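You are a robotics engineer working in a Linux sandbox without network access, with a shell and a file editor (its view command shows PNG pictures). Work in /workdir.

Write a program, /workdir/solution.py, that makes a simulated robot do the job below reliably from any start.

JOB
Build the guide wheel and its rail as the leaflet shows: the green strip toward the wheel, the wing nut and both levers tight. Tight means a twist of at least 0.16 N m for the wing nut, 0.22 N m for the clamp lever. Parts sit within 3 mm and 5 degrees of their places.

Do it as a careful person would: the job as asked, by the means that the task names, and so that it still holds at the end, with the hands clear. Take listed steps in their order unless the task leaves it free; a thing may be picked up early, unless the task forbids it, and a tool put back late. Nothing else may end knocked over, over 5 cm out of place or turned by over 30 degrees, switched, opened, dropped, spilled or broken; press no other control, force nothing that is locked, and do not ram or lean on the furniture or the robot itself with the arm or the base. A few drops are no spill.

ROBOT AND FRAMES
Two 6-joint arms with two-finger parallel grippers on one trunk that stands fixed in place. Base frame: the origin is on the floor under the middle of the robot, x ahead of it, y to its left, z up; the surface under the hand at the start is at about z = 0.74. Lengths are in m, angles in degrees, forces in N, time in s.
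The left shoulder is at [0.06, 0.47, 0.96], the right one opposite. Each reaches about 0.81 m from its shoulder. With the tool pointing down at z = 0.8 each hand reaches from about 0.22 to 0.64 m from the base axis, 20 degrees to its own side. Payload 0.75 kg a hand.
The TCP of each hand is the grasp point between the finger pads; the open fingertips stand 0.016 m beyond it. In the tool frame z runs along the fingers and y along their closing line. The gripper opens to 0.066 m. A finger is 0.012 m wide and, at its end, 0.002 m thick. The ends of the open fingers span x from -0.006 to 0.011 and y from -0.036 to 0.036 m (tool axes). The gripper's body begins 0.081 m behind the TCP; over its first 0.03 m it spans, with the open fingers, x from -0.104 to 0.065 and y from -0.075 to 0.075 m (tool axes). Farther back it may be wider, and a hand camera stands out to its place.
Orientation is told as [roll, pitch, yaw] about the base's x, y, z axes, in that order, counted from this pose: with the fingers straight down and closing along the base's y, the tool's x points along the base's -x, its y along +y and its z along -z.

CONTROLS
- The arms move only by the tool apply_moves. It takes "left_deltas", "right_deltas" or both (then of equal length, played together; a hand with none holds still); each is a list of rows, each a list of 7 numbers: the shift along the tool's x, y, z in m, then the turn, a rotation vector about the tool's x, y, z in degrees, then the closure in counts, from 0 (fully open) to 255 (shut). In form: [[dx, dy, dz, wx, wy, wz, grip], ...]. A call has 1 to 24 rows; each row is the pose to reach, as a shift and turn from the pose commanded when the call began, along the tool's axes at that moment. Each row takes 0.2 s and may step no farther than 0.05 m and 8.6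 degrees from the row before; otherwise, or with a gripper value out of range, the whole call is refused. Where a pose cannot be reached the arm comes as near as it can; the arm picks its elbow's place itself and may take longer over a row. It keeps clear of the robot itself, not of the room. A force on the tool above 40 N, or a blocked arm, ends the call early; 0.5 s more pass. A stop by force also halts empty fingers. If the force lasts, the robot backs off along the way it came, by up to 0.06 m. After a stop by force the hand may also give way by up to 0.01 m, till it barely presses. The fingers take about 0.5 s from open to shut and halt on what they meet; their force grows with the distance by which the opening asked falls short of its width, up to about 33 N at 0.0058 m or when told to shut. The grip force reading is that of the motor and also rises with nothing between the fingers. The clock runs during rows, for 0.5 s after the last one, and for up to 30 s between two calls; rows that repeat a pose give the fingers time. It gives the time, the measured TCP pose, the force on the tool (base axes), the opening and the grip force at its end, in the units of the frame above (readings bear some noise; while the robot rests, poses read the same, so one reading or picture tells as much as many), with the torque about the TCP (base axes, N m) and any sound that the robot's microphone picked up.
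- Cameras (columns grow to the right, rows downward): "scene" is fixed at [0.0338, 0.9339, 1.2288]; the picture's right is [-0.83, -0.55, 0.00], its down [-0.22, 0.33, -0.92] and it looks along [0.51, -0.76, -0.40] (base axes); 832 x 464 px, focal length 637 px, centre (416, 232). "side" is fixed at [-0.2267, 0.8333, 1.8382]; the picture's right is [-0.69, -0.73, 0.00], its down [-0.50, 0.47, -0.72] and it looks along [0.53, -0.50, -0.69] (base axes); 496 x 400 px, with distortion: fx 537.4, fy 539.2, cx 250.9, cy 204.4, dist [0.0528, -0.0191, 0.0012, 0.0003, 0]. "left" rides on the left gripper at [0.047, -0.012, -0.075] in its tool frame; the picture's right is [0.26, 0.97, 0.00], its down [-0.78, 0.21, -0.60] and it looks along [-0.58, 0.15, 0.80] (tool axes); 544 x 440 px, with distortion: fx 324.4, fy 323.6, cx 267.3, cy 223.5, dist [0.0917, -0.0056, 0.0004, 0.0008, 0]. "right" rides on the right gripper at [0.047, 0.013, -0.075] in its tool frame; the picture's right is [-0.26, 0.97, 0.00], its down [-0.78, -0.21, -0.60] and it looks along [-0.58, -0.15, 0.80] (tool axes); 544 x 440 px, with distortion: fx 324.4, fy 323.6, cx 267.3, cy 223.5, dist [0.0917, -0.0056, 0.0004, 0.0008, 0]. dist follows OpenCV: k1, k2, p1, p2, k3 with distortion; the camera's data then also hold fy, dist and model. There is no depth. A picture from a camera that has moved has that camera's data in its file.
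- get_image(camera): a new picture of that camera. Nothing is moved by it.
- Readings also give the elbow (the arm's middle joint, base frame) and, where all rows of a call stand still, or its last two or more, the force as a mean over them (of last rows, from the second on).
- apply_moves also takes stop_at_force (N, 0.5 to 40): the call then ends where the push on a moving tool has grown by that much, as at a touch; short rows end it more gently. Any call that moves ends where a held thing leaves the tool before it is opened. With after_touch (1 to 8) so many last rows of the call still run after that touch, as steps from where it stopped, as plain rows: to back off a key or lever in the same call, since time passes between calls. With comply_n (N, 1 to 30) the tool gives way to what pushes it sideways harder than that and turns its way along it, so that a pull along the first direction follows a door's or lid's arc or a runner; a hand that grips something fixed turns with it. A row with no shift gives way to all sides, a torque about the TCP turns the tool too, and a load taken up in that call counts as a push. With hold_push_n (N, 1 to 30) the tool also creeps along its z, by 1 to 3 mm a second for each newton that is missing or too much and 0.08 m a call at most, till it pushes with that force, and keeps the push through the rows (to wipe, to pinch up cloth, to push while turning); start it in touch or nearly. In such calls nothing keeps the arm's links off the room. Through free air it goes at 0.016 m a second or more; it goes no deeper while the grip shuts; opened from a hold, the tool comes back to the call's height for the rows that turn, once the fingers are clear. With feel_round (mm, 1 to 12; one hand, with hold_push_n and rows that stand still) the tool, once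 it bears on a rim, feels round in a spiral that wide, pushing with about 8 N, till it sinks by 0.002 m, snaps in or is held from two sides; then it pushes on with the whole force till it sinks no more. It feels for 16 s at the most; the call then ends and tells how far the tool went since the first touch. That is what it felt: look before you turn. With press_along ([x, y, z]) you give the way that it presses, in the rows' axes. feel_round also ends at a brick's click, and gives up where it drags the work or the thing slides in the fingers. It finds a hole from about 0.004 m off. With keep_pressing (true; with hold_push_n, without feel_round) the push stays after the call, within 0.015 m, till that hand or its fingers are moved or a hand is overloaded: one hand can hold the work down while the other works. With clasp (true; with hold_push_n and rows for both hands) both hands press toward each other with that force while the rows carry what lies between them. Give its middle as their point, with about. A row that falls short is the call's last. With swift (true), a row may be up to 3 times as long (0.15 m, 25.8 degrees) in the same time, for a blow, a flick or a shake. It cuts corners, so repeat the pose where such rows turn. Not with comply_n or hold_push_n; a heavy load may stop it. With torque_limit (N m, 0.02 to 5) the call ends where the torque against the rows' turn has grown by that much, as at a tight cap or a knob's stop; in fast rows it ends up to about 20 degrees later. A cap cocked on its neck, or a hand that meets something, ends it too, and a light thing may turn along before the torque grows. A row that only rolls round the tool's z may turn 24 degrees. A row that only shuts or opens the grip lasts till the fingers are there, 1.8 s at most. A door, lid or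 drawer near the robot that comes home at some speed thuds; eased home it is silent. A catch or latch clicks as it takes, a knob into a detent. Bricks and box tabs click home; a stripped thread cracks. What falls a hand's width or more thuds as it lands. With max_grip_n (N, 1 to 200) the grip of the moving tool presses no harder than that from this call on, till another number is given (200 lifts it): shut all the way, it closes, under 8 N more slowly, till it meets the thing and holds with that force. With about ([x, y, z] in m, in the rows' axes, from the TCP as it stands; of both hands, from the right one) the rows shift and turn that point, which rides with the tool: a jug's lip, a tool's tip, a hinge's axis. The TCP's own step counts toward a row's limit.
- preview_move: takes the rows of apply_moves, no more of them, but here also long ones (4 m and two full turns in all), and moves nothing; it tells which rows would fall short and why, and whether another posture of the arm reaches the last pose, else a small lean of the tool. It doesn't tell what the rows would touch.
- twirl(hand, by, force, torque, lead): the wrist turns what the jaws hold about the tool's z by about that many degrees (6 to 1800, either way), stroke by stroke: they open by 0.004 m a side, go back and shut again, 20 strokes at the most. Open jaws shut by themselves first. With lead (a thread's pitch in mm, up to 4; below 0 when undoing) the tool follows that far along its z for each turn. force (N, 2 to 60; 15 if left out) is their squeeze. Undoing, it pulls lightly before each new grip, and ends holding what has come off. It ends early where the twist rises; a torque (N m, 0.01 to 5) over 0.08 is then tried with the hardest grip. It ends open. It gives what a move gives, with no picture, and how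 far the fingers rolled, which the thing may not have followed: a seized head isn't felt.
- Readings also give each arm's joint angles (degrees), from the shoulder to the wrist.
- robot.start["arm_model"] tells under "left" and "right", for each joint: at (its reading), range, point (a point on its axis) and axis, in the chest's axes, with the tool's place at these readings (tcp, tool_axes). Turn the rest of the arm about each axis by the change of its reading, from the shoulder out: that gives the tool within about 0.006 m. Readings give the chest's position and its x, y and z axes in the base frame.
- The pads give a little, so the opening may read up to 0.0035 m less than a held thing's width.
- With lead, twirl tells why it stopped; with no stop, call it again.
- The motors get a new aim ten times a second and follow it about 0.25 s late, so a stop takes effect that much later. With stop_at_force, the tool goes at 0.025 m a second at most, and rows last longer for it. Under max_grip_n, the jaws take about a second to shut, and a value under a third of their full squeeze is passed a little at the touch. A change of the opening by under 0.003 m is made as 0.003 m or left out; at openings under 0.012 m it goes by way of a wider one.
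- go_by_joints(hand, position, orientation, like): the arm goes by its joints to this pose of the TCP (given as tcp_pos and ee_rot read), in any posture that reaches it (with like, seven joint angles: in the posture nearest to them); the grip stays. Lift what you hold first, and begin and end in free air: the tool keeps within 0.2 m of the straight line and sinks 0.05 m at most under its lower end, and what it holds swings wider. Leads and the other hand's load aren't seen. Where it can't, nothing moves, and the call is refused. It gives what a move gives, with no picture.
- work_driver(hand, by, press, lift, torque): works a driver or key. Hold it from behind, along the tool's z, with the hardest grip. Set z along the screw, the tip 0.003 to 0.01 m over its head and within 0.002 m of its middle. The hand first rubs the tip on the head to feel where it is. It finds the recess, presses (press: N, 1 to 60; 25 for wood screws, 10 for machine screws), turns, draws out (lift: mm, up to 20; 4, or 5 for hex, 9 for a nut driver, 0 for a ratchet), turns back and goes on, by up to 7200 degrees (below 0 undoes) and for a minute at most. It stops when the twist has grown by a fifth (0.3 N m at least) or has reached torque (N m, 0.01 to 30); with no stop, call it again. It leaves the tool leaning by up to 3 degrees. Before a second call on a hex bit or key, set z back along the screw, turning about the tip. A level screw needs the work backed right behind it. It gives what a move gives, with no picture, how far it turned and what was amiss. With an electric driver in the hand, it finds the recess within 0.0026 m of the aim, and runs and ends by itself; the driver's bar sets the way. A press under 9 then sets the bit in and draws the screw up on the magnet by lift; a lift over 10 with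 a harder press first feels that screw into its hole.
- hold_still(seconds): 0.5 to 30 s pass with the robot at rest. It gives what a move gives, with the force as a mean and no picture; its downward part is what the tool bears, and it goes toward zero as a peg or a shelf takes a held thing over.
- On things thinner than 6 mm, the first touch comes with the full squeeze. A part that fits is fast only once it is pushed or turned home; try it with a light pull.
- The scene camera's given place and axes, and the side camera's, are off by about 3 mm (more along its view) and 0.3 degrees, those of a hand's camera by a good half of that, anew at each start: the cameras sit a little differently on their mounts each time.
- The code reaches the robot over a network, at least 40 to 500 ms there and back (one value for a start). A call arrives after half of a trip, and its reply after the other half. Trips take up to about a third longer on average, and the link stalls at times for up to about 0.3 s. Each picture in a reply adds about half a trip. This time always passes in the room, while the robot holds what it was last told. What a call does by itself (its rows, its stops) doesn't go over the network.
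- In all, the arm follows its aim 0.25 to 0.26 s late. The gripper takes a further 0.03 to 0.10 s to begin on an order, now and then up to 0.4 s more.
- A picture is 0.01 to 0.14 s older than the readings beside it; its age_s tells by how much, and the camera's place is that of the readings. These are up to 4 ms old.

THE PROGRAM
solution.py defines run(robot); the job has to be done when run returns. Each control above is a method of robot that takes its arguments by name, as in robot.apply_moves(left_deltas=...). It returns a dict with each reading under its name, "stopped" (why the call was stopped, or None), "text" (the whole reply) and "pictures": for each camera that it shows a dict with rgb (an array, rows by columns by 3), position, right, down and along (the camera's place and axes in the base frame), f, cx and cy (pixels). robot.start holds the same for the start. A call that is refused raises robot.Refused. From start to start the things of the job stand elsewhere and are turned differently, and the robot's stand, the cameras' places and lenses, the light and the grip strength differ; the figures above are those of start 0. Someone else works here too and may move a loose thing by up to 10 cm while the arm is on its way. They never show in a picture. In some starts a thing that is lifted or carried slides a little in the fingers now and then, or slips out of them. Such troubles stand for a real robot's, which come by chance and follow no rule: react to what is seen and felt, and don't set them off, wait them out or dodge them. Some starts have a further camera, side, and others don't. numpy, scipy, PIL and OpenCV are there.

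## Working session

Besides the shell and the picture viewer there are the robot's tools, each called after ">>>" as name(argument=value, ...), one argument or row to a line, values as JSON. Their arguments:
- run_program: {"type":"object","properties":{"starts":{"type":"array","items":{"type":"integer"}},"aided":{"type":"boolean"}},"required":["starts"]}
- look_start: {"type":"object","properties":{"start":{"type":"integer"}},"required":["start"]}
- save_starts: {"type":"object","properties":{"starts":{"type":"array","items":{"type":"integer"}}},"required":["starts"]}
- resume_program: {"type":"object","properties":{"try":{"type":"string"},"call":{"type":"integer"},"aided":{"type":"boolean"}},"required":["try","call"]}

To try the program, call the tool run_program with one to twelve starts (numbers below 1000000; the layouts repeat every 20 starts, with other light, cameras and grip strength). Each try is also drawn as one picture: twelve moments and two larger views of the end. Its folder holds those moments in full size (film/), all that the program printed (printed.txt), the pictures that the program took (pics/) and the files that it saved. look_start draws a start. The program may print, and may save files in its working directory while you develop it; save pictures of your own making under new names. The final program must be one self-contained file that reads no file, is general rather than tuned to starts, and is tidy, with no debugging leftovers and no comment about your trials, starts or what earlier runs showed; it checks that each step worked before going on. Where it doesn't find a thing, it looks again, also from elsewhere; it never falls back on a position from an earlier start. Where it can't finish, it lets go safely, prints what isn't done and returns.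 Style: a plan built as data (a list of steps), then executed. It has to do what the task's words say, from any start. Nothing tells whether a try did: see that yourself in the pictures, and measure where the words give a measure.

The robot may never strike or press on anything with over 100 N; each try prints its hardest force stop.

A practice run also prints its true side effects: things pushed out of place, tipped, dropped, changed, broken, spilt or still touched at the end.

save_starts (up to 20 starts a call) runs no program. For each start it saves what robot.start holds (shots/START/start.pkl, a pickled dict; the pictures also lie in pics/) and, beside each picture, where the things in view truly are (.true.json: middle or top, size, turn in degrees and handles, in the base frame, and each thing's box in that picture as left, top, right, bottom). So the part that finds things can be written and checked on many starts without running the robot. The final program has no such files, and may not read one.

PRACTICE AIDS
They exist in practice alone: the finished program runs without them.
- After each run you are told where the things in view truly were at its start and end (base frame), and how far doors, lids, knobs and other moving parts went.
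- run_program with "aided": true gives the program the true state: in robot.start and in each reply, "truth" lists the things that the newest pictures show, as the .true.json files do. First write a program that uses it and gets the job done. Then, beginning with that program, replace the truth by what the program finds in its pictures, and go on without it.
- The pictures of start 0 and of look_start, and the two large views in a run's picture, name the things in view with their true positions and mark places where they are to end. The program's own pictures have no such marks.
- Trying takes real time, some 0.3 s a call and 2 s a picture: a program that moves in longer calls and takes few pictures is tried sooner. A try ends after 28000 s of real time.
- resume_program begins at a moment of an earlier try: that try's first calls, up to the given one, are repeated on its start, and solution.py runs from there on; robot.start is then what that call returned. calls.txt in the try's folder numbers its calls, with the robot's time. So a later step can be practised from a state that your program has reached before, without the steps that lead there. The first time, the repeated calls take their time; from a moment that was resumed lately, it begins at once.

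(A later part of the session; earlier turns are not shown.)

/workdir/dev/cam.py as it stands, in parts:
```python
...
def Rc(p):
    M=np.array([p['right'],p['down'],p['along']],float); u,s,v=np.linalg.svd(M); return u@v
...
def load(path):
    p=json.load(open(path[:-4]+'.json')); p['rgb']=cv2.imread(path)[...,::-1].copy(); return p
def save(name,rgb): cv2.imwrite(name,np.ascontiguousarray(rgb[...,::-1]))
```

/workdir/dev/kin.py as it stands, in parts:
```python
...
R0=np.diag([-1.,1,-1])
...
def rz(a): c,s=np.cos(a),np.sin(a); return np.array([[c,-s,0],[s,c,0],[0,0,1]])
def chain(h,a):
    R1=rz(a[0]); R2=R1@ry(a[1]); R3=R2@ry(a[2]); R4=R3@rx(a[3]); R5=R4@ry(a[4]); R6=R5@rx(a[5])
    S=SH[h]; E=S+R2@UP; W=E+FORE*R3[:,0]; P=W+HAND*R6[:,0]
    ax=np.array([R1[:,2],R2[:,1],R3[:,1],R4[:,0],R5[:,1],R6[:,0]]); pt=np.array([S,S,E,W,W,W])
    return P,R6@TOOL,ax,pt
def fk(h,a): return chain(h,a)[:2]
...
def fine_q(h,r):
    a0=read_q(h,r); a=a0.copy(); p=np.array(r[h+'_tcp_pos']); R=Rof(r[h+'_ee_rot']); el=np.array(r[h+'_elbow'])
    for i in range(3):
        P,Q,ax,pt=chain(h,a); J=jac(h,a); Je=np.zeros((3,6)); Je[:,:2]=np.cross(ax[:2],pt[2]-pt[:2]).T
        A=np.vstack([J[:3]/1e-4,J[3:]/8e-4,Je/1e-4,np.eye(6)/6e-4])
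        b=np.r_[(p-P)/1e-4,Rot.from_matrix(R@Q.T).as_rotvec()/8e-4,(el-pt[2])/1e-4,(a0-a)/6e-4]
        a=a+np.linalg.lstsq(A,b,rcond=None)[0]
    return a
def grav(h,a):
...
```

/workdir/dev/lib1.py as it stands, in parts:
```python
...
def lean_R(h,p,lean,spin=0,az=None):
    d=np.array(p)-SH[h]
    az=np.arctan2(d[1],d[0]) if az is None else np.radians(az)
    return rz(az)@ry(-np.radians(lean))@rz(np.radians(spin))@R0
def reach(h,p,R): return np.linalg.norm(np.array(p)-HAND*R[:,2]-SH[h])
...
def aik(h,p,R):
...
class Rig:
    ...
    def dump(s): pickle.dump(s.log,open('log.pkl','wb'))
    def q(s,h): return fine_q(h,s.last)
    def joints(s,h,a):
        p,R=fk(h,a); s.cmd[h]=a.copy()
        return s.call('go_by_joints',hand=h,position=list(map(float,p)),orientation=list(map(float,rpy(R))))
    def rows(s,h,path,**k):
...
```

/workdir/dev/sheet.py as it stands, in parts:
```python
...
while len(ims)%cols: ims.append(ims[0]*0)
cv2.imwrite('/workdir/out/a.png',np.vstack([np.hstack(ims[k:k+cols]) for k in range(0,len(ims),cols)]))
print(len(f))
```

>>> run_program(
  starts=[0],
)

```text
start 0: the program ran to its end; ended at 66 s after 57 calls; force stops 0; side effects: none; picture: runs/006_start0/film.png
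truly, at the start (base frame, m): bronze bush middle [0.598, -0.293, 0.747], turned 45.0 degrees; wheel disc middle [0.427, 0.284, 0.765], turned -8.0 degrees; wheel tyre middle [0.697, 0.314, 0.758], turned 126.0 degrees; wheel hub middle [0.612, 0.506, 0.759], turned -145.0 degrees; ball bearing middle [0.457, -0.197, 0.748], turned 131.0 degrees; black spacer middle [0.392, 0.447, 0.746], turned 92.0 degrees; guide rail middle [0.414, -0.01, 0.748], turned -72.0 degrees; post sleeve middle [0.727, -0.249, 0.761], turned 106.0 degrees; post sleeve middle [0.608, -0.159, 0.761], turned -164.0 degrees; wing nut middle [0.474, 0.481, 0.752], turned 76.0 degrees; clamp lever middle [0.533, -0.444, 0.752], turned 165.0 degrees; clamp lever middle [0.693, -0.415, 0.752], turned -139.0 degrees
truly, at the end (base frame, m): bronze bush middle [0.598, -0.293, 0.747], turned 45.0 degrees; wheel disc middle [0.427, 0.284, 0.765], turned -8.0 degrees; wheel tyre middle [0.697, 0.314, 0.758], turned 126.0 degrees; wheel hub middle [0.612, 0.506, 0.759], turned -145.0 degrees; ball bearing middle [0.457, -0.197, 0.748], turned 131.0 degrees; black spacer middle [0.392, 0.447, 0.746], turned 92.0 degrees; guide rail middle [0.414, -0.01, 0.748], turned -72.0 degrees; post sleeve middle [0.727, -0.249, 0.761], turned 106.0 degrees; post sleeve middle [0.608, -0.159, 0.761], turned -164.0 degrees; wing nut middle [0.474, 0.481, 0.752], turned 76.0 degrees; clamp lever middle [0.533, -0.444, 0.752], turned 165.0 degrees; clamp lever middle [0.693, -0.415, 0.752], turned -139.0 degrees

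[0, 0.001, 0, 0, 0, 0] pos [ 6.71 30.29 10.4 ] rot [0.07 1.66 0.31] [-3.6, -2.9, -1.6] [0.17, -0.06, 0.01]
[0, 0, 0, 0, 0, 2] pos [ 6.75 30.83 10.12] rot [0.17 1.62 1.82] [-0.4, -0.3, -1.5] [0.08, -0.11, 0.01]
[0, 0, 0, 0, 0, 0.1] pos [ 6.71 30.83 10.05] rot [0.17 1.61 1.82] [0.0, 0.2, -2.7] [0.11, -0.12, 0.02]
[0, 0, 0, 0, 0, 0.1] pos [ 6.64 30.9   9.99] rot [0.16 1.6  1.82] [0.4, -0.5, -1.1] [0.11, -0.11, 0.0]
[0, 0, 0, 0, 0, 0.1] pos [ 6.64 30.9   9.99] rot [0.16 1.6  1.82] [-1.0, -0.4, -0.8] [0.12, -0.14, 0.02]
[0, 0, 0, 0, 0, 0.1] pos [ 6.58 30.37  9.88] rot [0.32 1.58 2.34] [1.0, -0.8, -1.1] [0.2, -0.08, 0.03]
[0, 0, 0, 0, 0, 0.1] pos [ 6.55 30.46  9.81] rot [0.33 1.57 2.28] [0.5, -0.9, -1.0] [0.12, -0.02, -0.02]
[0, 0, 0, 0, 0, 0.1] pos [ 6.61 31.66  9.86] rot [0.06 1.59 2.5 ] [1.0, 0.8, -0.2] [0.02, -0.08, 0.0]
[0, 0, 0, 0, 0, 0.1] pos [ 6.57 31.66  9.79] rot [0.06 1.58 2.5 ] [1.3, 0.2, -0.6] [0.18, -0.02, -0.01]
[0, 0, 0, 0, 0, 0.1] pos [ 6.65 31.68  9.55] rot [0.06 1.57 2.55] [1.9, 0.7, 1.0] [0.06, 0.17, -0.03]
[0, 0, 0, 0, 0, 0.1] pos [ 6.56 31.15  9.57] rot [0.22 1.54 3.14] [1.2, 0.8, 0.2] [0.01, 0.18, -0.07]
[0, 0, 0, 0, 0, 0.1] pos [ 6.65 31.6   9.55] rot [0.21 1.55 3.07] [6.9, 5.0, 1.8] [-0.06, 0.25, -0.05]
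[0, 0, 0, 0, 0, 0.1] pos [ 6.74 31.64  9.61] rot [0.21 1.57 3.06] [1.6, 1.4, -0.5] [0.03, 0.13, 0.01]
[0, 0, 0, 0, 0, 0.1] pos [ 6.75 31.71  9.61] rot [0.22 1.57 3.05] [1.5, 0.5, 0.5] [-0.02, 0.13, -0.01]
[0, 0.02, 0, 0, 0, 0] pos [ 7.81 54.35  7.76] rot [0.12 1.52 2.82] [-7.8, -7.3, -2.4] [0.25, -0.17, -0.02]
[0, -0.02, 0, 0, 0, 0] pos [ 7.12 34.2   9.83] rot [0.4  1.52 3.14] [7.5, 6.2, 1.7] [-0.25, 0.17, 0.0]
[0, 0.02, 0, 0, 0, 0] pos [ 8.47 54.73  8.46] rot [0.11 1.52 2.84] [-7.2, -6.6, -2.0] [0.27, -0.19, -0.02]
[0, -0.02, 0, 0, 0, 0] pos [ 6.26 32.78  9.08] rot [0.46 1.55 3.11] [8.1, 5.9, 1.9] [-0.21, 0.17, 0.02]
[0, 0.02, 0, 0, 0, 0] pos [ 7.71 52.73  7.62] rot [0.11 1.52 2.85] [-8.3, -6.4, -3.0] [0.25, -0.19, -0.02]
[0, -0.02, 0, 0, 0, 0] pos [ 5.21 30.97  8.12] rot [0.42 1.41 3.12] [7.2, 4.8, 1.9] [-0.24, 0.15, 0.04]
[0, 0.02, 0, 0, 0, 0] pos [ 5.22 52.47  6.15] rot [0.07 1.28 2.85] [-9.6, -7.8, -2.8] [0.24, -0.14, 0.0]
[0, -0.02, 0, 0, 0, 0] pos [ 2.84 32.11  6.97] rot [0.41 1.2  3.09] [5.1, 3.7, 2.6] [-0.22, 0.14, -0.01]
[0, 0.02, 0, 0, 0, 0] pos [ 4.33 54.14  6.31] rot [0.04 1.27 2.86] [-8.5, -7.9, -2.0] [0.26, -0.16, 0.01]
[0, -0.02, 0, 0, 0, 0] pos [ 2.83 34.76  7.69] rot [0.38 1.24 3.02] [5.4, 4.1, 3.2] [-0.25, 0.17, 0.02]
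```

```bash
cd /workdir; cat runs/006_start0/printed.txt
```

```text
[0, 0.005, 0, 0, 0, 0] pos [ 7.94  4.08 14.81] rot [-0.07  2.23  0.3 ] [13.8, 7.4, -1.4] [-0.01, 0.24, 0.01]
[0, 0.0003, 0, 0, 0, 0] pos [ 8.02  4.12 14.76] rot [-0.07  2.23  0.3 ] [8.5, 5.6, -1.7] [0.05, 0.1, -0.03]
[0, 0.0003, 0, 0, 0, 0] pos [ 7.99  4.46 14.69] rot [-0.02  2.23  0.39] [9.2, 5.4, -0.7] [-0.04, 0.28, 0.0]
[0, 0.0003, 0, 0, 0, 0] pos [ 7.75  4.56 14.79] rot [-0.02  2.13  0.37] [8.0, 5.7, -1.4] [-0.06, 0.26, -0.04]
[0, 0.0003, 0, 0, 0, 0] pos [ 7.92  4.6  14.88] rot [-0.02  2.14  0.37] [12.4, 7.4, -0.5] [-0.1, 0.28, -0.03]
[0, 0.0003, 0, 0, 0, 0] pos [ 8.05  5.41 14.61] rot [-0.02  2.13  0.32] [6.5, 3.2, -2.0] [0.13, 0.03, -0.03]
[0, 0.0003, 0, 0, 0, 0] pos [ 7.99  5.52 14.48] rot [-0.03  2.12  0.32] [7.6, 4.1, -2.1] [0.01, 0.16, -0.05]
[0, 0.0003, 0, 0, 0, 0] pos [ 7.97  5.52 14.36] rot [-0.03  2.11  0.32] [8.0, 4.0, -1.3] [-0.01, 0.18, 0.02]
[0, 0.0003, 0, 0, 0, 0] pos [ 7.82  6.46 14.28] rot [-0.03  2.05  0.29] [8.5, 5.3, 0.0] [-0.04, 0.29, 0.02]
[0, 0.0003, 0, 0, 0, 0] pos [ 7.78  6.53 14.21] rot [-0.02  2.04  0.28] [5.2, 2.0, -1.9] [0.1, 0.01, 0.02]
[0, 0.0003, 0, 0, 0, 0] pos [ 7.7   6.53 14.08] rot [-0.02  2.03  0.28] [6.3, 3.3, -2.4] [0.11, 0.02, 0.0]
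[0, 0.0003, 0, 0, 0, 0] pos [ 7.77  7.51 13.64] rot [-0.03  1.95  0.32] [5.0, 2.0, -2.0] [0.13, 0.01, -0.03]
[0, 0.0003, 0, 0, 0, 0] pos [ 7.71  7.51 13.46] rot [-0.03  1.93  0.32] [5.5, 2.6, -2.2] [0.15, 0.0, -0.03]
[0, 0.0003, 0, 0, 0, 0] pos [ 7.72  7.55 13.38] rot [-0.03  1.93  0.32] [4.5, 2.1, -1.3] [0.09, 0.01, 0.02]
[0, 0.0003, 0, 0, 0, 0] pos [ 7.76  8.73 13.35] rot [-0.02  1.95  0.26] [4.1, 2.5, -2.4] [0.2, -0.17, 0.01]
[0, 0.001, 0, 0, 0, 0] pos [ 7.73  8.77 13.21] rot [-0.02  1.95  0.26] [4.6, 2.4, -2.9] [0.19, -0.09, -0.01]
[0, 0.001, 0, 0, 0, 0] pos [ 7.53  9.77 13.16] rot [-0.04  1.91  0.31] [4.5, 2.8, -1.4] [0.08, 0.05, -0.05]
[0, 0.001, 0, 0, 0, 0] pos [ 7.7  11.04 12.82] rot [-0.02  1.89  0.3 ] [-0.6, -1.4, -3.0] [0.22, -0.12, 0.04]
[0, 0.001, 0, 0, 0, 0] pos [ 7.53 11.77 12.59] rot [-0.06  1.91  0.33] [-0.7, -2.8, -4.1] [0.23, -0.15, 0.0]
[0, 0.001, 0, 0, 0, 0] pos [ 7.3  12.65 12.48] rot [-0.03  1.89  0.38] [-0.4, -1.1, -1.9] [0.1, 0.01, -0.03]
[0, 0.001, 0, 0, 0, 0] pos [ 7.13 13.49 12.42] rot [-0.06  1.86  0.39] [-1.3, -1.8, -2.7] [0.16, -0.08, -0.06]
[0, 0.002, 0, 0, 0, 0] pos [ 7.07 15.75 12.02] rot [-0.02  1.82  0.4 ] [-2.5, -2.1, -2.6] [0.26, -0.13, 0.0]
[0, 0.002, 0, 0, 0, 0] pos [ 7.13 17.46 12.15] rot [-0.04  1.82  0.38] [-3.3, -2.2, -2.9] [0.24, -0.17, -0.01]
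[0, 0.002, 0, 0, 0, 0] pos [ 7.02 19.72 11.67] rot [-0.02  1.79  0.3 ] [-3.3, -2.4, -3.4] [0.23, -0.15, -0.02]
[0, 0.002, 0, 0, 0, 0] pos [ 7.06 21.74 11.58] rot [-0.05  1.81  0.32] [-3.0, -2.6, -3.2] [0.23, -0.17, -0.03]
[0, 0.002, 0, 0, 0, 0] pos [ 7.12 24.29 11.38] rot [0.01 1.8  0.29] [1.4, 0.2, -2.2] [0.21, -0.12, 0.01]
[0, 0.002, 0, 0, 0, 0] pos [ 7.08 26.28 11.26] rot [0.02 1.79 0.28] [1.0, -0.3, -2.6] [0.2, -0.13, -0.02]
[0, 0.001, 0, 0, 0, 0] pos [ 7.   26.28 11.12] rot [0.02 1.77 0.28] [1.6, 1.2, -1.7] [0.22, -0.07, 0.0]
[0, 0.001, 0, 0, 0, 0] pos [ 6.86 27.12 10.99] rot [0.03 1.74 0.35] [2.1, 1.6, -0.7] [0.08, 0.04, -0.04]
[0, 0.001, 0, 0, 0, 0] pos [ 6.94 27.8  10.63] rot [0.03 1.7  0.35] [2.0, 0.5, -0.7] [0.16, -0.03, -0.02]
[0, 0.001, 0, 0, 0, 0] pos [ 7.1  29.39 10.45] rot [0.02 1.71 0.31] [3.0, 1.8, 0.5] [0.03, 0.15, 0.0]
[0, 0.001, 0, 0, 0, 0] pos [ 6.88 30.1  10.42] rot [0.03 1.68 0.29] [-2.3, -1.9, -1.7] [0.1, 0.04, 0.0]
[0, 0.001, 0, 0, 0, 0] pos [ 6.71 30.29 10.4 ] rot [0.07 1.66 0.31] [-3.6, -2.9, -1.6] [0.17, -0.06, 0.01]
[0, 0, 0, 0, 0, 2] pos [ 6.75 30.83 10.12] rot [0.17 1.62 1.82] [-0.4, -0.3, -1.5] [0.08, -0.11, 0.01]
[0, 0, 0, 0, 0, 0.1] pos [ 6.71 30.83 10.05] rot [0.17 1.61 1.82] [0.0, 0.2, -2.7] [0.11, -0.12, 0.02]
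[0, 0, 0, 0, 0, 0.1] pos [ 6.64 30.9   9.99] rot [0.16 1.6  1.82] [0.4, -0.5, -1.1] [0.11, -0.11, 0.0]
[0, 0, 0, 0, 0, 0.1] pos [ 6.64 30.9   9.99] rot [0.16 1.6  1.82] [-1.0, -0.4, -0.8] [0.12, -0.14, 0.02]
[0, 0, 0, 0, 0, 0.1] pos [ 6.58 30.37  9.88] rot [0.32 1.58 2.34] [1.0, -0.8, -1.1] [0.2, -0.08, 0.03]
[0, 0, 0, 0, 0, 0.1] pos [ 6.55 30.46  9.81] rot [0.33 1.57 2.28] [0.5, -0.9, -1.0] [0.12, -0.02, -0.02]
[0, 0, 0, 0, 0, 0.1] pos [ 6.61 31.66  9.86] rot [0.06 1.59 2.5 ] [1.0, 0.8, -0.2] [0.02, -0.08, 0.0]
[0, 0, 0, 0, 0, 0.1] pos [ 6.57 31.66  9.79] rot [0.06 1.58 2.5 ] [1.3, 0.2, -0.6] [0.18, -0.02, -0.01]
[0, 0, 0, 0, 0, 0.1] pos [ 6.65 31.68  9.55] rot [0.06 1.57 2.55] [1.9, 0.7, 1.0] [0.06, 0.17, -0.03]
[0, 0, 0, 0, 0, 0.1] pos [ 6.56 31.15  9.57] rot [0.22 1.54 3.14] [1.2, 0.8, 0.2] [0.01, 0.18, -0.07]
[0, 0, 0, 0, 0, 0.1] pos [ 6.65 31.6   9.55] rot [0.21 1.55 3.07] [6.9, 5.0, 1.8] [-0.06, 0.25, -0.05]
[0, 0, 0, 0, 0, 0.1] pos [ 6.74 31.64  9.61] rot [0.21 1.57 3.06] [1.6, 1.4, -0.5] [0.03, 0.13, 0.01]
[0, 0, 0, 0, 0, 0.1] pos [ 6.75 31.71  9.61] rot [0.22 1.57 3.05] [1.5, 0.5, 0.5] [-0.02, 0.13, -0.01]
[0, 0.02, 0, 0, 0, 0] pos [ 7.81 54.35  7.76] rot [0.12 1.52 2.82] [-7.8, -7.3, -2.4] [0.25, -0.17, -0.02]
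[0, -0.02, 0, 0, 0, 0] pos [ 7.12 34.2   9.83] rot [0.4  1.52 3.14] [7.5, 6.2, 1.7] [-0.25, 0.17, 0.0]
[0, 0.02, 0, 0, 0, 0] pos [ 8.47 54.73  8.46] rot [0.11 1.52 2.84] [-7.2, -6.6, -2.0] [0.27, -0.19, -0.02]
[0, -0.02, 0, 0, 0, 0] pos [ 6.26 32.78  9.08] rot [0.46 1.55 3.11] [8.1, 5.9, 1.9] [-0.21, 0.17, 0.02]
[0, 0.02, 0, 0, 0, 0] pos [ 7.71 52.73  7.62] rot [0.11 1.52 2.85] [-8.3, -6.4, -3.0] [0.25, -0.19, -0.02]
[0, -0.02, 0, 0, 0, 0] pos [ 5.21 30.97  8.12] rot [0.42 1.41 3.12] [7.2, 4.8, 1.9] [-0.24, 0.15, 0.04]
[0, 0.02, 0, 0, 0, 0] pos [ 5.22 52.47  6.15] rot [0.07 1.28 2.85] [-9.6, -7.8, -2.8] [0.24, -0.14, 0.0]
[0, -0.02, 0, 0, 0, 0] pos [ 2.84 32.11  6.97] rot [0.41 1.2  3.09] [5.1, 3.7, 2.6] [-0.22, 0.14, -0.01]
[0, 0.02, 0, 0, 0, 0] pos [ 4.33 54.14  6.31] rot [0.04 1.27 2.86] [-8.5, -7.9, -2.0] [0.26, -0.16, 0.01]
[0, -0.02, 0, 0, 0, 0] pos [ 2.83 34.76  7.69] rot [0.38 1.24 3.02] [5.4, 4.1, 3.2] [-0.25, 0.17, 0.02]
```

```bash
cd /workdir; cat > solution.py <<'EOF'
import sys; sys.path.insert(0,'/workdir/dev')
from lib1 import *
def run(robot):
    g=Rig(robot); rng=np.random.default_rng(1)
    h='right'
    p=np.array([0.5,-0.2,0.95]); R=lean_R(h,p,20); a=aik(h,p,R); g.joints(h,a)
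    for y in [5,5.3,5.6,5.9,6.2,6.5,6.8,7.1,7.4,8,9,10,11,12,13]:
        g.joints(h,aik(h,p+R[:,1]*y/1e3,R)); P,Q=fk(h,g.q(h))
        print(y,g.last['clock'],'pos',R.T@(P-p)*1e3,'rot',np.degrees(Rot.from_matrix(R.T@Q).as_rotvec()),g.last[h+'_force'],g.last[h+'_torque'])
    g.joints(h,aik(h,[0.3,-0.45,1.0],R0))
    for h in ('right','left'):
        sg=1 if h=='left' else -1
        for i in range(25):
            while 1:
                p=np.array([rng.uniform(.3,.68),sg*rng.uniform(0.0,.55),rng.uniform(.9,1.05)])
                R=lean_R(h,p,rng.uniform(0,50),rng.uniform(-60,60))
                R=rz(rng.uniform(-.5,.5))@R
                if 0.3<reach(h,p,R)<0.592: break
            a=aik(h,p,R)
            try:
                g.joints(h,a)
                for k in range(2):
                    g.joints(h,a+np.radians(rng.uniform(-1.5,1.5,6)))
            except robot.Refused as e: print('refused',p,np.degrees(a),e)
        g.joints(h,aik(h,[0.3,sg*0.45,1.0],R0))
    g.dump()
EOF
```

```text
(no output)
```

>>> run_program(
  starts=[0,8],
)

```text
start 0: the program ran to its end; ended at 242 s after 169 calls; force stops 0; side effects: none; picture: runs/007_start0/film.png
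truly, at the start (base frame, m): bronze bush middle [0.598, -0.293, 0.747], turned 45.0 degrees; wheel disc middle [0.427, 0.284, 0.765], turned -8.0 degrees; wheel tyre middle [0.697, 0.314, 0.758], turned 126.0 degrees; wheel hub middle [0.612, 0.506, 0.759], turned -145.0 degrees; ball bearing middle [0.457, -0.197, 0.748], turned 131.0 degrees; black spacer middle [0.392, 0.447, 0.746], turned 92.0 degrees; guide rail middle [0.414, -0.01, 0.748], turned -72.0 degrees; post sleeve middle [0.727, -0.249, 0.761], turned 106.0 degrees; post sleeve middle [0.608, -0.159, 0.761], turned -164.0 degrees; wing nut middle [0.474, 0.481, 0.752], turned 76.0 degrees; clamp lever middle [0.533, -0.444, 0.752], turned 165.0 degrees; clamp lever middle [0.693, -0.415, 0.752], turned -139.0 degrees
truly, at the end (base frame, m): bronze bush middle [0.598, -0.293, 0.747], turned 45.0 degrees; wheel disc middle [0.427, 0.284, 0.765], turned -8.0 degrees; wheel tyre middle [0.697, 0.314, 0.758], turned 126.0 degrees; wheel hub middle [0.612, 0.506, 0.759], turned -145.0 degrees; ball bearing middle [0.457, -0.197, 0.748], turned 131.0 degrees; black spacer middle [0.392, 0.447, 0.746], turned 92.0 degrees; guide rail middle [0.414, -0.01, 0.748], turned -72.0 degrees; post sleeve middle [0.727, -0.249, 0.761], turned 106.0 degrees; post sleeve middle [0.608, -0.159, 0.761], turned -164.0 degrees; wing nut middle [0.474, 0.481, 0.752], turned 76.0 degrees; clamp lever middle [0.533, -0.444, 0.752], turned 165.0 degrees; clamp lever middle [0.693, -0.415, 0.752], turned -139.0 degrees
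5 3.0 pos [ 7.92  4.35 15.24] rot [-0.29  2.14  0.02] [13.7, 7.4, -1.1] [-0.07, 0.32, 0.01]
5.3 4.0 pos [ 7.99  4.44 15.16] rot [-0.29  2.15  0.02] [13.1, 8.5, -0.5] [-0.05, 0.25, -0.02]
5.6 5.1 pos [ 8.08  4.51 15.11] rot [-0.25  2.15 -0.02] [8.9, 5.3, -1.6] [0.02, 0.18, 0.01]
5.9 6.2 pos [ 8.06  4.51 14.99] rot [-0.25  2.14 -0.02] [8.6, 5.0, -1.8] [-0.01, 0.2, -0.04]
6.2 7.3 pos [ 7.7   4.97 14.82] rot [-0.25  2.08  0.1 ] [7.2, 4.2, -1.9] [0.08, 0.12, -0.05]
6.5 8.3 pos [ 7.65  5.03 14.74] rot [-0.24  2.06  0.05] [7.9, 4.8, -2.1] [0.04, 0.13, -0.02]
6.8 9.5 pos [ 7.57  5.03 14.61] rot [-0.25  2.05  0.05] [7.4, 4.0, -2.6] [0.04, 0.11, -0.04]
7.1 10.6 pos [ 7.72  5.72 14.35] rot [-0.21  2.03  0.06] [7.5, 5.0, -1.4] [-0.01, 0.2, -0.01]
7.4 11.7 pos [ 7.7   5.86 14.28] rot [-0.21  2.02  0.01] [7.7, 4.3, -1.4] [-0.02, 0.24, -0.04]
8 12.7 pos [ 7.86  6.62 14.22] rot [-0.24  2.03  0.02] [7.3, 3.8, -1.8] [0.01, 0.14, 0.0]
9 13.8 pos [ 7.79  7.59 14.3 ] rot [-0.27  2.02  0.08] [7.6, 3.3, 0.2] [0.06, 0.12, -0.03]
10 14.9 pos [ 7.82  8.73 13.75] rot [-0.21  1.97 -0.01] [6.2, 4.2, -1.2] [0.06, 0.1, 0.0]
11 15.9 pos [ 7.88  9.84 13.76] rot [-0.25  1.97 -0.02] [6.9, 4.0, -1.4] [0.06, 0.07, -0.03]
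12 17.0 pos [ 7.76 10.39 13.56] rot [-0.21  1.95  0.02] [6.2, 3.6, -1.7] [0.04, 0.06, 0.0]
13 18.1 pos [ 7.65 11.48 13.42] rot [-0.26  1.9   0.02] [5.7, 2.7, -2.1] [0.13, 0.0, 0.03]

start 8: the program ran to its end; ended at 194 s after 169 calls; force stops 0; side effects: none; picture: runs/007_start8/film.png
truly, at the start (base frame, m): bronze bush middle [0.371, -0.316, 0.747], turned 131.0 degrees; wheel disc middle [0.514, 0.172, 0.765], turned -91.0 degrees; wheel tyre middle [0.701, 0.26, 0.758], turned 41.0 degrees; wheel hub middle [0.532, 0.4, 0.759], turned -24.0 degrees; ball bearing middle [0.367, -0.404, 0.748], turned 31.0 degrees; black spacer middle [0.41, 0.005, 0.746], turned -166.0 degrees; guide rail middle [0.565, -0.344, 0.748], turned -6.0 degrees; post sleeve middle [0.406, -0.542, 0.761], turned -64.0 degrees; post sleeve middle [0.621, -0.437, 0.761], turned -30.0 degrees; wing nut middle [0.416, 0.311, 0.752], turned 1.0 degrees; clamp lever middle [0.691, -0.261, 0.752], turned 113.0 degrees; clamp lever middle [0.598, -0.573, 0.752], turned 94.0 degrees
truly, at the end (base frame, m): bronze bush middle [0.371, -0.316, 0.747], turned 131.0 degrees; wheel disc middle [0.514, 0.172, 0.765], turned -91.0 degrees; wheel tyre middle [0.701, 0.26, 0.758], turned 41.0 degrees; wheel hub middle [0.532, 0.4, 0.759], turned -24.0 degrees; ball bearing middle [0.367, -0.404, 0.748], turned 31.0 degrees; black spacer middle [0.41, 0.005, 0.746], turned -166.0 degrees; guide rail middle [0.565, -0.344, 0.748], turned -6.0 degrees; post sleeve middle [0.406, -0.542, 0.761], turned -64.0 degrees; post sleeve middle [0.621, -0.437, 0.761], turned -30.0 degrees; wing nut middle [0.416, 0.311, 0.752], turned 1.0 degrees; clamp lever middle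 [0.691, -0.261, 0.752], turned 113.0 degrees; clamp lever middle [0.598, -0.573, 0.752], turned 94.0 degrees
5 2.4 pos [2.88 3.89 3.4 ] rot [-0.22  0.75  0.1 ] [-0.2, 0.9, 4.0] [-0.07, 0.27, -0.01]
5.3 3.1 pos [3.17 4.68 3.99] rot [-0.01  0.82  0.02] [0.9, 0.1, 2.4] [0.01, 0.1, -0.01]
5.6 3.9 pos [3.1  4.75 3.93] rot [-0.02  0.81  0.02] [-2.3, -1.2, 2.6] [-0.02, 0.04, 0.02]
5.9 4.7 pos [3.17 4.75 4.06] rot [-0.02  0.82  0.02] [-1.4, -1.3, 2.2] [0.06, 0.07, 0.0]
6.2 5.5 pos [3.34 5.55 4.18] rot [-0.01  0.85 -0.  ] [1.9, 0.7, 3.8] [-0.02, 0.17, 0.02]
6.5 6.3 pos [3.53 5.6  4.32] rot [-0.01  0.89 -0.01] [0.7, -0.9, 3.4] [-0.01, 0.2, 0.02]
6.8 7.1 pos [3.64 5.59 4.45] rot [ 0.    0.91 -0.02] [-0.5, -0.5, 3.3] [-0.04, 0.17, -0.04]
7.1 7.9 pos [3.7  5.72 4.51] rot [0.   0.91 0.03] [-3.7, -2.7, 2.0] [0.04, 0.02, -0.01]
7.4 8.7 pos [3.8  6.11 4.93] rot [-0.01  0.96  0.  ] [0.3, -0.5, 1.7] [0.02, 0.08, 0.0]
8 9.4 pos [3.91 7.48 5.2 ] rot [-0.01  1.    0.  ] [-1.9, -1.4, 1.4] [0.05, 0.08, -0.01]
9 10.2 pos [4.04 7.58 5.3 ] rot [-0.01  1.    0.09] [-3.5, -3.3, 1.5] [0.08, 0.0, -0.02]
10 11.0 pos [3.95 9.75 5.17] rot [0.01 0.98 0.02] [-1.1, -0.8, 1.7] [0.05, 0.1, 0.05]
11 11.8 pos [4.14 9.86 5.3 ] rot [0.02 1.02 0.01] [-1.8, -1.7, 2.7] [0.03, 0.07, 0.02]
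12 12.6 pos [ 4.17 10.85  5.29] rot [-0.02  1.02  0.07] [-0.7, -0.5, 2.2] [-0.01, 0.15, -0.02]
13 13.4 pos [ 4.31 12.06  5.49] rot [-0.01  1.04  0.07] [-2.3, -2.4, 0.6] [0.14, -0.04, 0.0]
```

```bash
cd /workdir; cat > dev/an2.py <<'EOF'
import pickle,sys
from lib1 import *
def taus(h,a,r):
    P,R,ax,pt=chain(h,a); F=np.array(r[h+'_force']); T=np.array(r[h+'_torque'])
    return np.cross(ax,pt[3]-pt)@F+ax@T, np.cross(ax,P-pt)@F, ax@T
import matplotlib_stub if False else None
EOF
cat > dev/an2.py <<'EOF'
import pickle,sys
from lib1 import *
def taus(h,a,r):
    P,R,ax,pt=chain(h,a); F=np.array(r[h+'_force']); T=np.array(r[h+'_torque'])
    return np.cross(ax,pt[3]-pt)@F, np.cross(ax,P-pt[3])@F, ax@T
for run in sys.argv[1:]:
  log=pickle.load(open(f'/workdir/runs/{run}/log.pkl','rb'))
  for hh in ('left','right'):
    rows=[]
    for name,k,r,cmd,_ in log[16:]:
        h=k['hand']
        if h!=hh: continue
        a=fine_q(h,r); ac=cmd[h]
        if np.abs(ac-a).max()>0.2 or abs(a[4])<0.3: continue
        rows.append((h,a,ac,np.array(taus(h,a,r)).T,grav(h,a)))
    print(run,hh,len(rows))
    for j in range(6):
        y=np.array([np.degrees(r[2][j]-r[1][j]) for r in rows]); A=np.array([[*r[3][j],*r[4][j][[0,2,3]],1] for r in rows])
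        c=np.linalg.lstsq(A,y,rcond=1e-6)[0]; t=A[:,0]+A[:,2]; print(j,c,'res %.3f'%np.std(y-A@c),'sd %.2f'%y.std(),'tau pct',np.percentile(t,[2,20,50,80,98]))
EOF
cd dev; python3 an2.py 007_start0 007_start8
```

```text
007_start0 left 76
0 [-0.21  0.04 -0.32  0.    0.    0.   -0.04] res 0.164 sd 0.17 tau pct [-0.63 -0.14  0.06  0.27  0.49]
1 [-0.37  0.01 -0.29 -2.46 -1.84 -0.34  0.09] res 0.128 sd 0.58 tau pct [-1.85 -1.46  0.17  2.09  3.16]
2 [-0.26 -0.05 -0.27 -0.   -1.99 -0.57  0.23] res 0.164 sd 0.40 tau pct [-1.35 -1.08 -0.64  1.34  1.64]
3 [ 0.    0.01 -1.02  0.   -0.   -6.36 -0.02] res 0.296 sd 0.38 tau pct [-0.12 -0.1  -0.03  0.09  0.13]
4 [ 0.   -0.02 -0.72 -0.    0.   -0.93 -0.09] res 0.204 sd 0.30 tau pct [-0.37 -0.34 -0.13  0.32  0.36]
5 [ 0.    0.   -0.51  0.   -0.   -0.    0.04] res 0.390 sd 0.39 tau pct [-0.1  -0.07 -0.01  0.07  0.12]
007_start0 right 71
0 [-0.22  0.01  0.03  0.    0.    0.    0.01] res 0.148 sd 0.16 tau pct [-0.42 -0.24  0.01  0.21  0.38]
1 [-0.35 -0.   -0.36 -2.04 -1.03 -0.35 -0.17] res 0.111 sd 0.57 tau pct [-1.91 -1.47 -0.32  2.03  2.82]
2 [-0.25 -0.07 -0.31  0.   -1.59 -0.43  0.04] res 0.166 sd 0.45 tau pct [-1.47 -1.1   0.51  1.42  1.76]
3 [ 0.   -0.14 -1.4   0.   -0.   -0.46 -0.08] res 0.214 sd 0.27 tau pct [-0.14 -0.12 -0.04  0.12  0.16]
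4 [ 0.    0.01 -0.75  0.   -0.   -1.79  0.01] res 0.175 sd 0.27 tau pct [-0.31 -0.27  0.09  0.26  0.31]
5 [ 0.   -0.   -0.83  0.   -0.    0.    0.1 ] res 0.258 sd 0.26 tau pct [-0.11 -0.08 -0.01  0.07  0.12]
007_start8 left 76
0 [-0.14  0.05 -0.05  0.    0.    0.   -0.01] res 0.158 sd 0.16 tau pct [-0.45 -0.18  0.06  0.28  0.49]
1 [-0.35 -0.01 -0.28 -2.15 -2.6  -0.89  0.33] res 0.122 sd 0.54 tau pct [-1.98 -1.37  0.38  1.93  3.07]
2 [-0.32 -0.01 -0.37 -0.   -1.71 -0.64  0.12] res 0.163 sd 0.41 tau pct [-1.33 -1.14 -0.06  1.22  1.63]
3 [ 0.    0.21 -1.42  0.    0.   -3.13 -0.03] res 0.240 sd 0.32 tau pct [-0.15 -0.11  0.02  0.11  0.14]
4 [ 0.   -0.04 -0.77 -0.   -0.   -1.09 -0.05] res 0.210 sd 0.30 tau pct [-0.33 -0.3  -0.21  0.3   0.35]
5 [0.   0.   0.25 0.   0.   0.   0.03] res 0.309 sd 0.31 tau pct [-0.1  -0.06 -0.01  0.07  0.11]
007_start8 right 71
0 [-0.14 -0.02  0.04  0.    0.    0.   -0.  ] res 0.138 sd 0.14 tau pct [-0.49 -0.24 -0.01  0.18  0.45]
1 [-0.33  0.02 -0.21 -2.23 -1.91 -0.68  0.13] res 0.116 sd 0.56 tau pct [-1.75 -1.46 -0.2   2.23  2.84]
2 [-0.25 -0.04 -0.25 -0.   -2.02 -0.61  0.17] res 0.156 sd 0.37 tau pct [-1.27 -1.02  0.4   1.35  1.56]
3 [ 0.   -0.43 -1.02 -0.   -0.   -2.67 -0.04] res 0.192 sd 0.24 tau pct [-0.11 -0.08  0.02  0.08  0.11]
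4 [ 0.   -0.02 -0.8  -0.   -0.   -1.83  0.02] res 0.169 sd 0.28 tau pct [-0.32 -0.27  0.16  0.28  0.31]
5 [ 0.   -0.   -1.08  0.    0.   -0.    0.09] res 0.280 sd 0.28 tau pct [-0.08 -0.05 -0.01  0.04  0.08]
```

```bash
cd /workdir; cat > dev/vis0.py <<'EOF'
import numpy as np, cv2, json, pickle, glob, os
from lib1 import *
from cam import load, save, Rc
def rot(v): return cv2.Rodrigues(np.asarray(v,float))[0]
class Pic:
    def __init__(s,p,hand=None):
        s.rgb=p['rgb']; s.img=cv2.GaussianBlur(p['rgb'].astype(np.float32),(0,0),0.7); s.hand=hand
        s.R=Rc(p).T; s.t=np.array(p['position'],float)
        s.f=np.array([p['f'],p.get('fy',p['f'])]); s.c=np.array([p['cx'],p['cy']]); s.d=np.array(p.get('dist',np.zeros(5)),float)
        s.h,s.w=s.rgb.shape[:2]
        g=cv2.GaussianBlur(s.img.max(2),(0,0),1.5)
        dark=cv2.morphologyEx((g<0.55*np.median(g[:150,150:400]))|(g<48) if False else (g<58).astype(np.uint8),cv2.MORPH_OPEN,np.ones((7,7),np.uint8))
        s.mask=cv2.dilate(dark,np.ones((9,9),np.uint8))>0 if hand else np.zeros(g.shape,bool)
    def pix(s,C):
        z=np.maximum(C[:,2],1e-3); x=C[:,0]/z; y=C[:,1]/z; r=np.minimum(x*x+y*y,4); k1,k2,p1,p2,k3=s.d
        m=1+r*(k1+r*(k2+r*k3))
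        return np.c_[x*m+2*p1*x*y+p2*(r+2*x*x),y*m+p1*(r+2*y*y)+2*p2*x*y]*s.f+s.c
    def proj(s,X,R=None,t=None):
        if R is None: R,t=s.R,s.t
        return s.pix((np.reshape(X,(-1,3))-t)@R)
def seg(a,b,n):
    a=np.array(a,float);b=np.array(b,float); u=(np.arange(n)+.5)/n
    return a+np.outer(u,b-a),np.tile((b-a)/np.linalg.norm(b-a),(n,1))
def arc(c,r,n,a0=0,a1=2*np.pi):
    a=a0+(a1-a0)*(np.arange(n)+.5)/n
    return np.array(c)+r*np.c_[np.cos(a),np.sin(a),0*a],np.c_[-np.sin(a),np.cos(a),0*a]
def sides(eye,xy,r,z0,z1,n):
    d=eye[:2]-xy; a=np.arctan2(d[1],d[0]); b=np.arccos(min(1,r/np.linalg.norm(d)))
    p=xy+r*np.array([np.cos(a+b),np.sin(a+b)]); q=xy+r*np.array([np.cos(a-b),np.sin(a-b)])
    return [seg([*p,z0],[*p,z1],n),seg([*q,z1],[*q,z0],n)]
def far(eye,xy,r,z,n,half=1.3,near=False):
    d=xy-eye[:2]; a=np.arctan2(d[1],d[0])+near*np.pi
    return arc([*xy,z],r,n,a-half,a+half)
def profiles(pic,uv,nrm,L):
    s=np.arange(-L-1,L+1.01,0.5); tg=np.c_[-nrm[:,1],nrm[:,0]]; acc=0
    for k in (-1.5,0,1.5):
        P=(uv[:,None]+s[None,:,None]*nrm[:,None]+k*tg[:,None]).astype(np.float32)
        acc=acc+cv2.remap(pic.img,P[...,0],P[...,1],cv2.INTER_LINEAR,borderMode=cv2.BORDER_REPLICATE)
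    m=cv2.remap(pic.mask.astype(np.uint8),P[...,0],P[...,1],cv2.INTER_NEAREST,borderValue=1)[:,1:-1]>0
    g=(acc[:,2:]-acc[:,:-2])/3; g[m]=0
    return s[1:-1],g
def match(pic,uv,nrm,kind,sig):
    "kind: rows of colour weights along the outward normal; zero row = any edge"
    L=int(np.ceil(3*sig))+1; s,g=profiles(pic,uv,nrm,L)
    sc=np.where(np.abs(kind).sum(1)[:,None]>0,np.einsum('nlc,nc->nl',g,kind),np.linalg.norm(g,axis=2)/1.7)
    pk=(sc[:,1:-1]>=sc[:,:-2])&(sc[:,1:-1]>sc[:,2:])&(sc[:,1:-1]>2.5)
    val=np.where(pk,sc[:,1:-1]*np.exp(-0.5*(s[1:-1]/(1.5*sig))**2),0); i=val.argmax(1)+1; n=np.arange(len(uv))
    a,b,c=sc[n,i-1],sc[n,i],sc[n,i+1]
    off=s[i]+0.25*(a-c)/np.minimum(a-2*b+c,-1e-6)
    return np.where(val.max(1)>0,off,0),np.where(val.max(1)>0,np.minimum(b/10,1),0)
ANY=[0,0,0]; RED=[-1,0,0]
def edges(parts):
    P=np.vstack([p[0][0] for p in parts]); T=np.vstack([p[0][1] for p in parts])
    K=np.vstack([np.tile(p[1],(len(p[0][0]),1)) for p in parts]).astype(float); I=np.concatenate([np.full(len(p[0][0]),i) for i,p in enumerate(parts)])
    return P,T,K,I
def fit(pics,model,x0,sd,sigs=(8,5,3,2,1.2,1,0.8),mean=None,active=None):
    "model(x,i)->(P,T,K,I,R,t)"
    x=np.array(x0,float); mean=x.copy() if mean is None else mean; sd=np.array(sd,float); n=len(x)
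    for sig in sigs:
        H=np.diag(1/sd**2); b=(mean-x)/sd**2; info=[]
        for i,pic in enumerate(pics):
            P,T,K,I,R,t=model(x,i); uv=pic.proj(P,R,t); tg=pic.proj(P+1e-4*T,R,t)-uv; tg/=np.linalg.norm(tg,axis=1)[:,None]+1e-12
            nrm=np.c_[-tg[:,1],tg[:,0]]
            ok=(((P-t)@R)[:,2]>0.02)&(uv[:,0]>2)&(uv[:,0]<pic.w-3)&(uv[:,1]>2)&(uv[:,1]<pic.h-3)
            uv[~ok]=5; ok&=~pic.mask[uv[:,1].astype(int),uv[:,0].astype(int)]
            off,w=match(pic,uv,nrm,K,sig); w=w*ok/(1+(off/sig)**2)**2
            J=np.zeros((len(P),n))
            for k in (range(n) if active is None else active(i)):
                y=x.copy(); y[k]+=1e-5; Pk,_,_,_,Rk,tk=model(y,i); J[:,k]=((pic.proj(Pk,Rk,tk)-uv)*nrm).sum(1)/1e-5*ok
            W=w/max(sig,1)**2; H+=J.T@(J*W[:,None]); b+=J.T@(W*off); info.append((uv,nrm,off,w,ok,I))
        x+=np.linalg.solve(H,b)
    return x,np.linalg.inv(H),info
def draw(pic,info,s=2):
    im=cv2.resize(pic.rgb,None,fx=s,fy=s,interpolation=cv2.INTER_CUBIC); uv,nrm,off,w,ok,I=info
    for p,ww,o in zip(uv,w,ok):
        if o: cv2.circle(im,tuple(((p+.5)*s*16-8).astype(int)),16,(0,255,255) if ww>0.3 else (255,0,255),-1,cv2.LINE_AA,4)
    return im
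def sheet(ims,cols,name='/workdir/out/a.png'):
    ims=list(ims)
    while len(ims)%cols: ims.append(ims[0]*0)
    save(name,np.vstack([np.hstack(ims[k:k+cols]) for k in range(0,len(ims),cols)]))
def runpics(run):
    out=[]
    for f in sorted(glob.glob(f'/workdir/runs/{run}/pics/*.png'),key=lambda x:int(os.path.basename(x).split('_')[0])):
        n,c=os.path.basename(f)[:-4].split('_')
        if n!='000':
            p=Pic(load(f),c if c in('left','right') else None); p.name=n; out.append(p)
    return out
EOF
cat > dev/fx1.py <<'EOF'
from vis0 import *
pics=runpics('004_start0'); pics=[pics[i] for i in (0,1,2,3,4,5,6,13,14,15,16,29)]
names='x0 x1 y0 y1 zp sx sy zs za rc zc zsh'.split()
D0=np.array([-.04,.132,-.15,.15,.010,.103,.12,.082,.12,.013,.02,.105])
def fixture(D,eye,posts=True):
    x0,x1,y0,y1,zp,sx,sy,zs,za,rc,zc,zsh=D; c=[[x0,y0,zp],[x1,y0,zp],[x1,y1,zp],[x0,y1,zp]]
    E=[(seg(c[i],c[(i+1)%4],n),RED) for i,n in enumerate((30,50,30,50))]
    if posts:
        o=np.zeros(2)
        E+=[(e,ANY) for e in sides(eye,o,.006,zc+.02,zsh,14)+sides(eye,o,.004,zsh+.004,za-.001,4)+[far(eye,o,.0033,za,5,0.9),far(eye,o,rc,zc,12,1.9,True)]]
        for s in (1,-1):
            o=np.array([sx,s*sy]); E+=[(e,ANY) for e in sides(eye,o,.004,zp+.005,zs-.001,12)+[far(eye,o,.0033,zs,5,0.9)]]
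    return edges(E)
O=np.array([0.54,0.02,0.74])
def campose(pic,x): return rot(x[:3])@pic.R, pic.t+x[3:6]-O
if __name__=='__main__':
  ims=[]
  for pic in pics:
    def model(x,i,posts=False):
        R,t=campose(pic,x); return *fixture(D0,t,posts),R,t
    x,C,info=fit([pic],model,np.zeros(6),[.05]*3+[.008]*3,sigs=(16,16,12,8,5,3,2,1))
    print(pic.name,np.degrees(x[:3]),x[3:]*1e3)
    _,_,info=fit([pic],lambda x,i:model(x,i,True),x,[1e-6]*6,sigs=(1,))
    ims.append(draw(pic,info[0],1))
  sheet(ims,4)
EOF
cd dev; python3 fx1.py
```

```text
005 [-0.27 -4.05 -4.49] [-6.9  -8.98 -3.23]
007 [ 0.22 -3.28 -4.06] [-5.48 -9.17 -1.52]
009 [ 0.86 -1.5  -3.48] [-7.88 -7.87  5.18]
012 [-0.49 -2.38 -4.09] [ 2.77 -9.39  1.01]
014 [ 1.24 -1.07 -2.37] [ 1.64 -6.72  0.91]
017 [-0.49 -2.33 -3.21] [ 3.12 -8.78 -0.24]
019 [-0.41 -1.92 -3.18] [ 3.72 -8.94  0.04]
037 [-0.98 -3.78 -3.27] [-1.94 -9.37 -3.02]
041 [-1.46 -1.43 -4.01] [-1.61 -5.55 10.2 ]
043 [-0.94 -0.55 -3.04] [-3.18  0.21  0.79]
046 [ 0.   -0.95 -2.76] [-5.52 -9.23  9.13]
082 [ 1.72  1.02 -2.95] [ -0.93 -11.32  -0.37]
```

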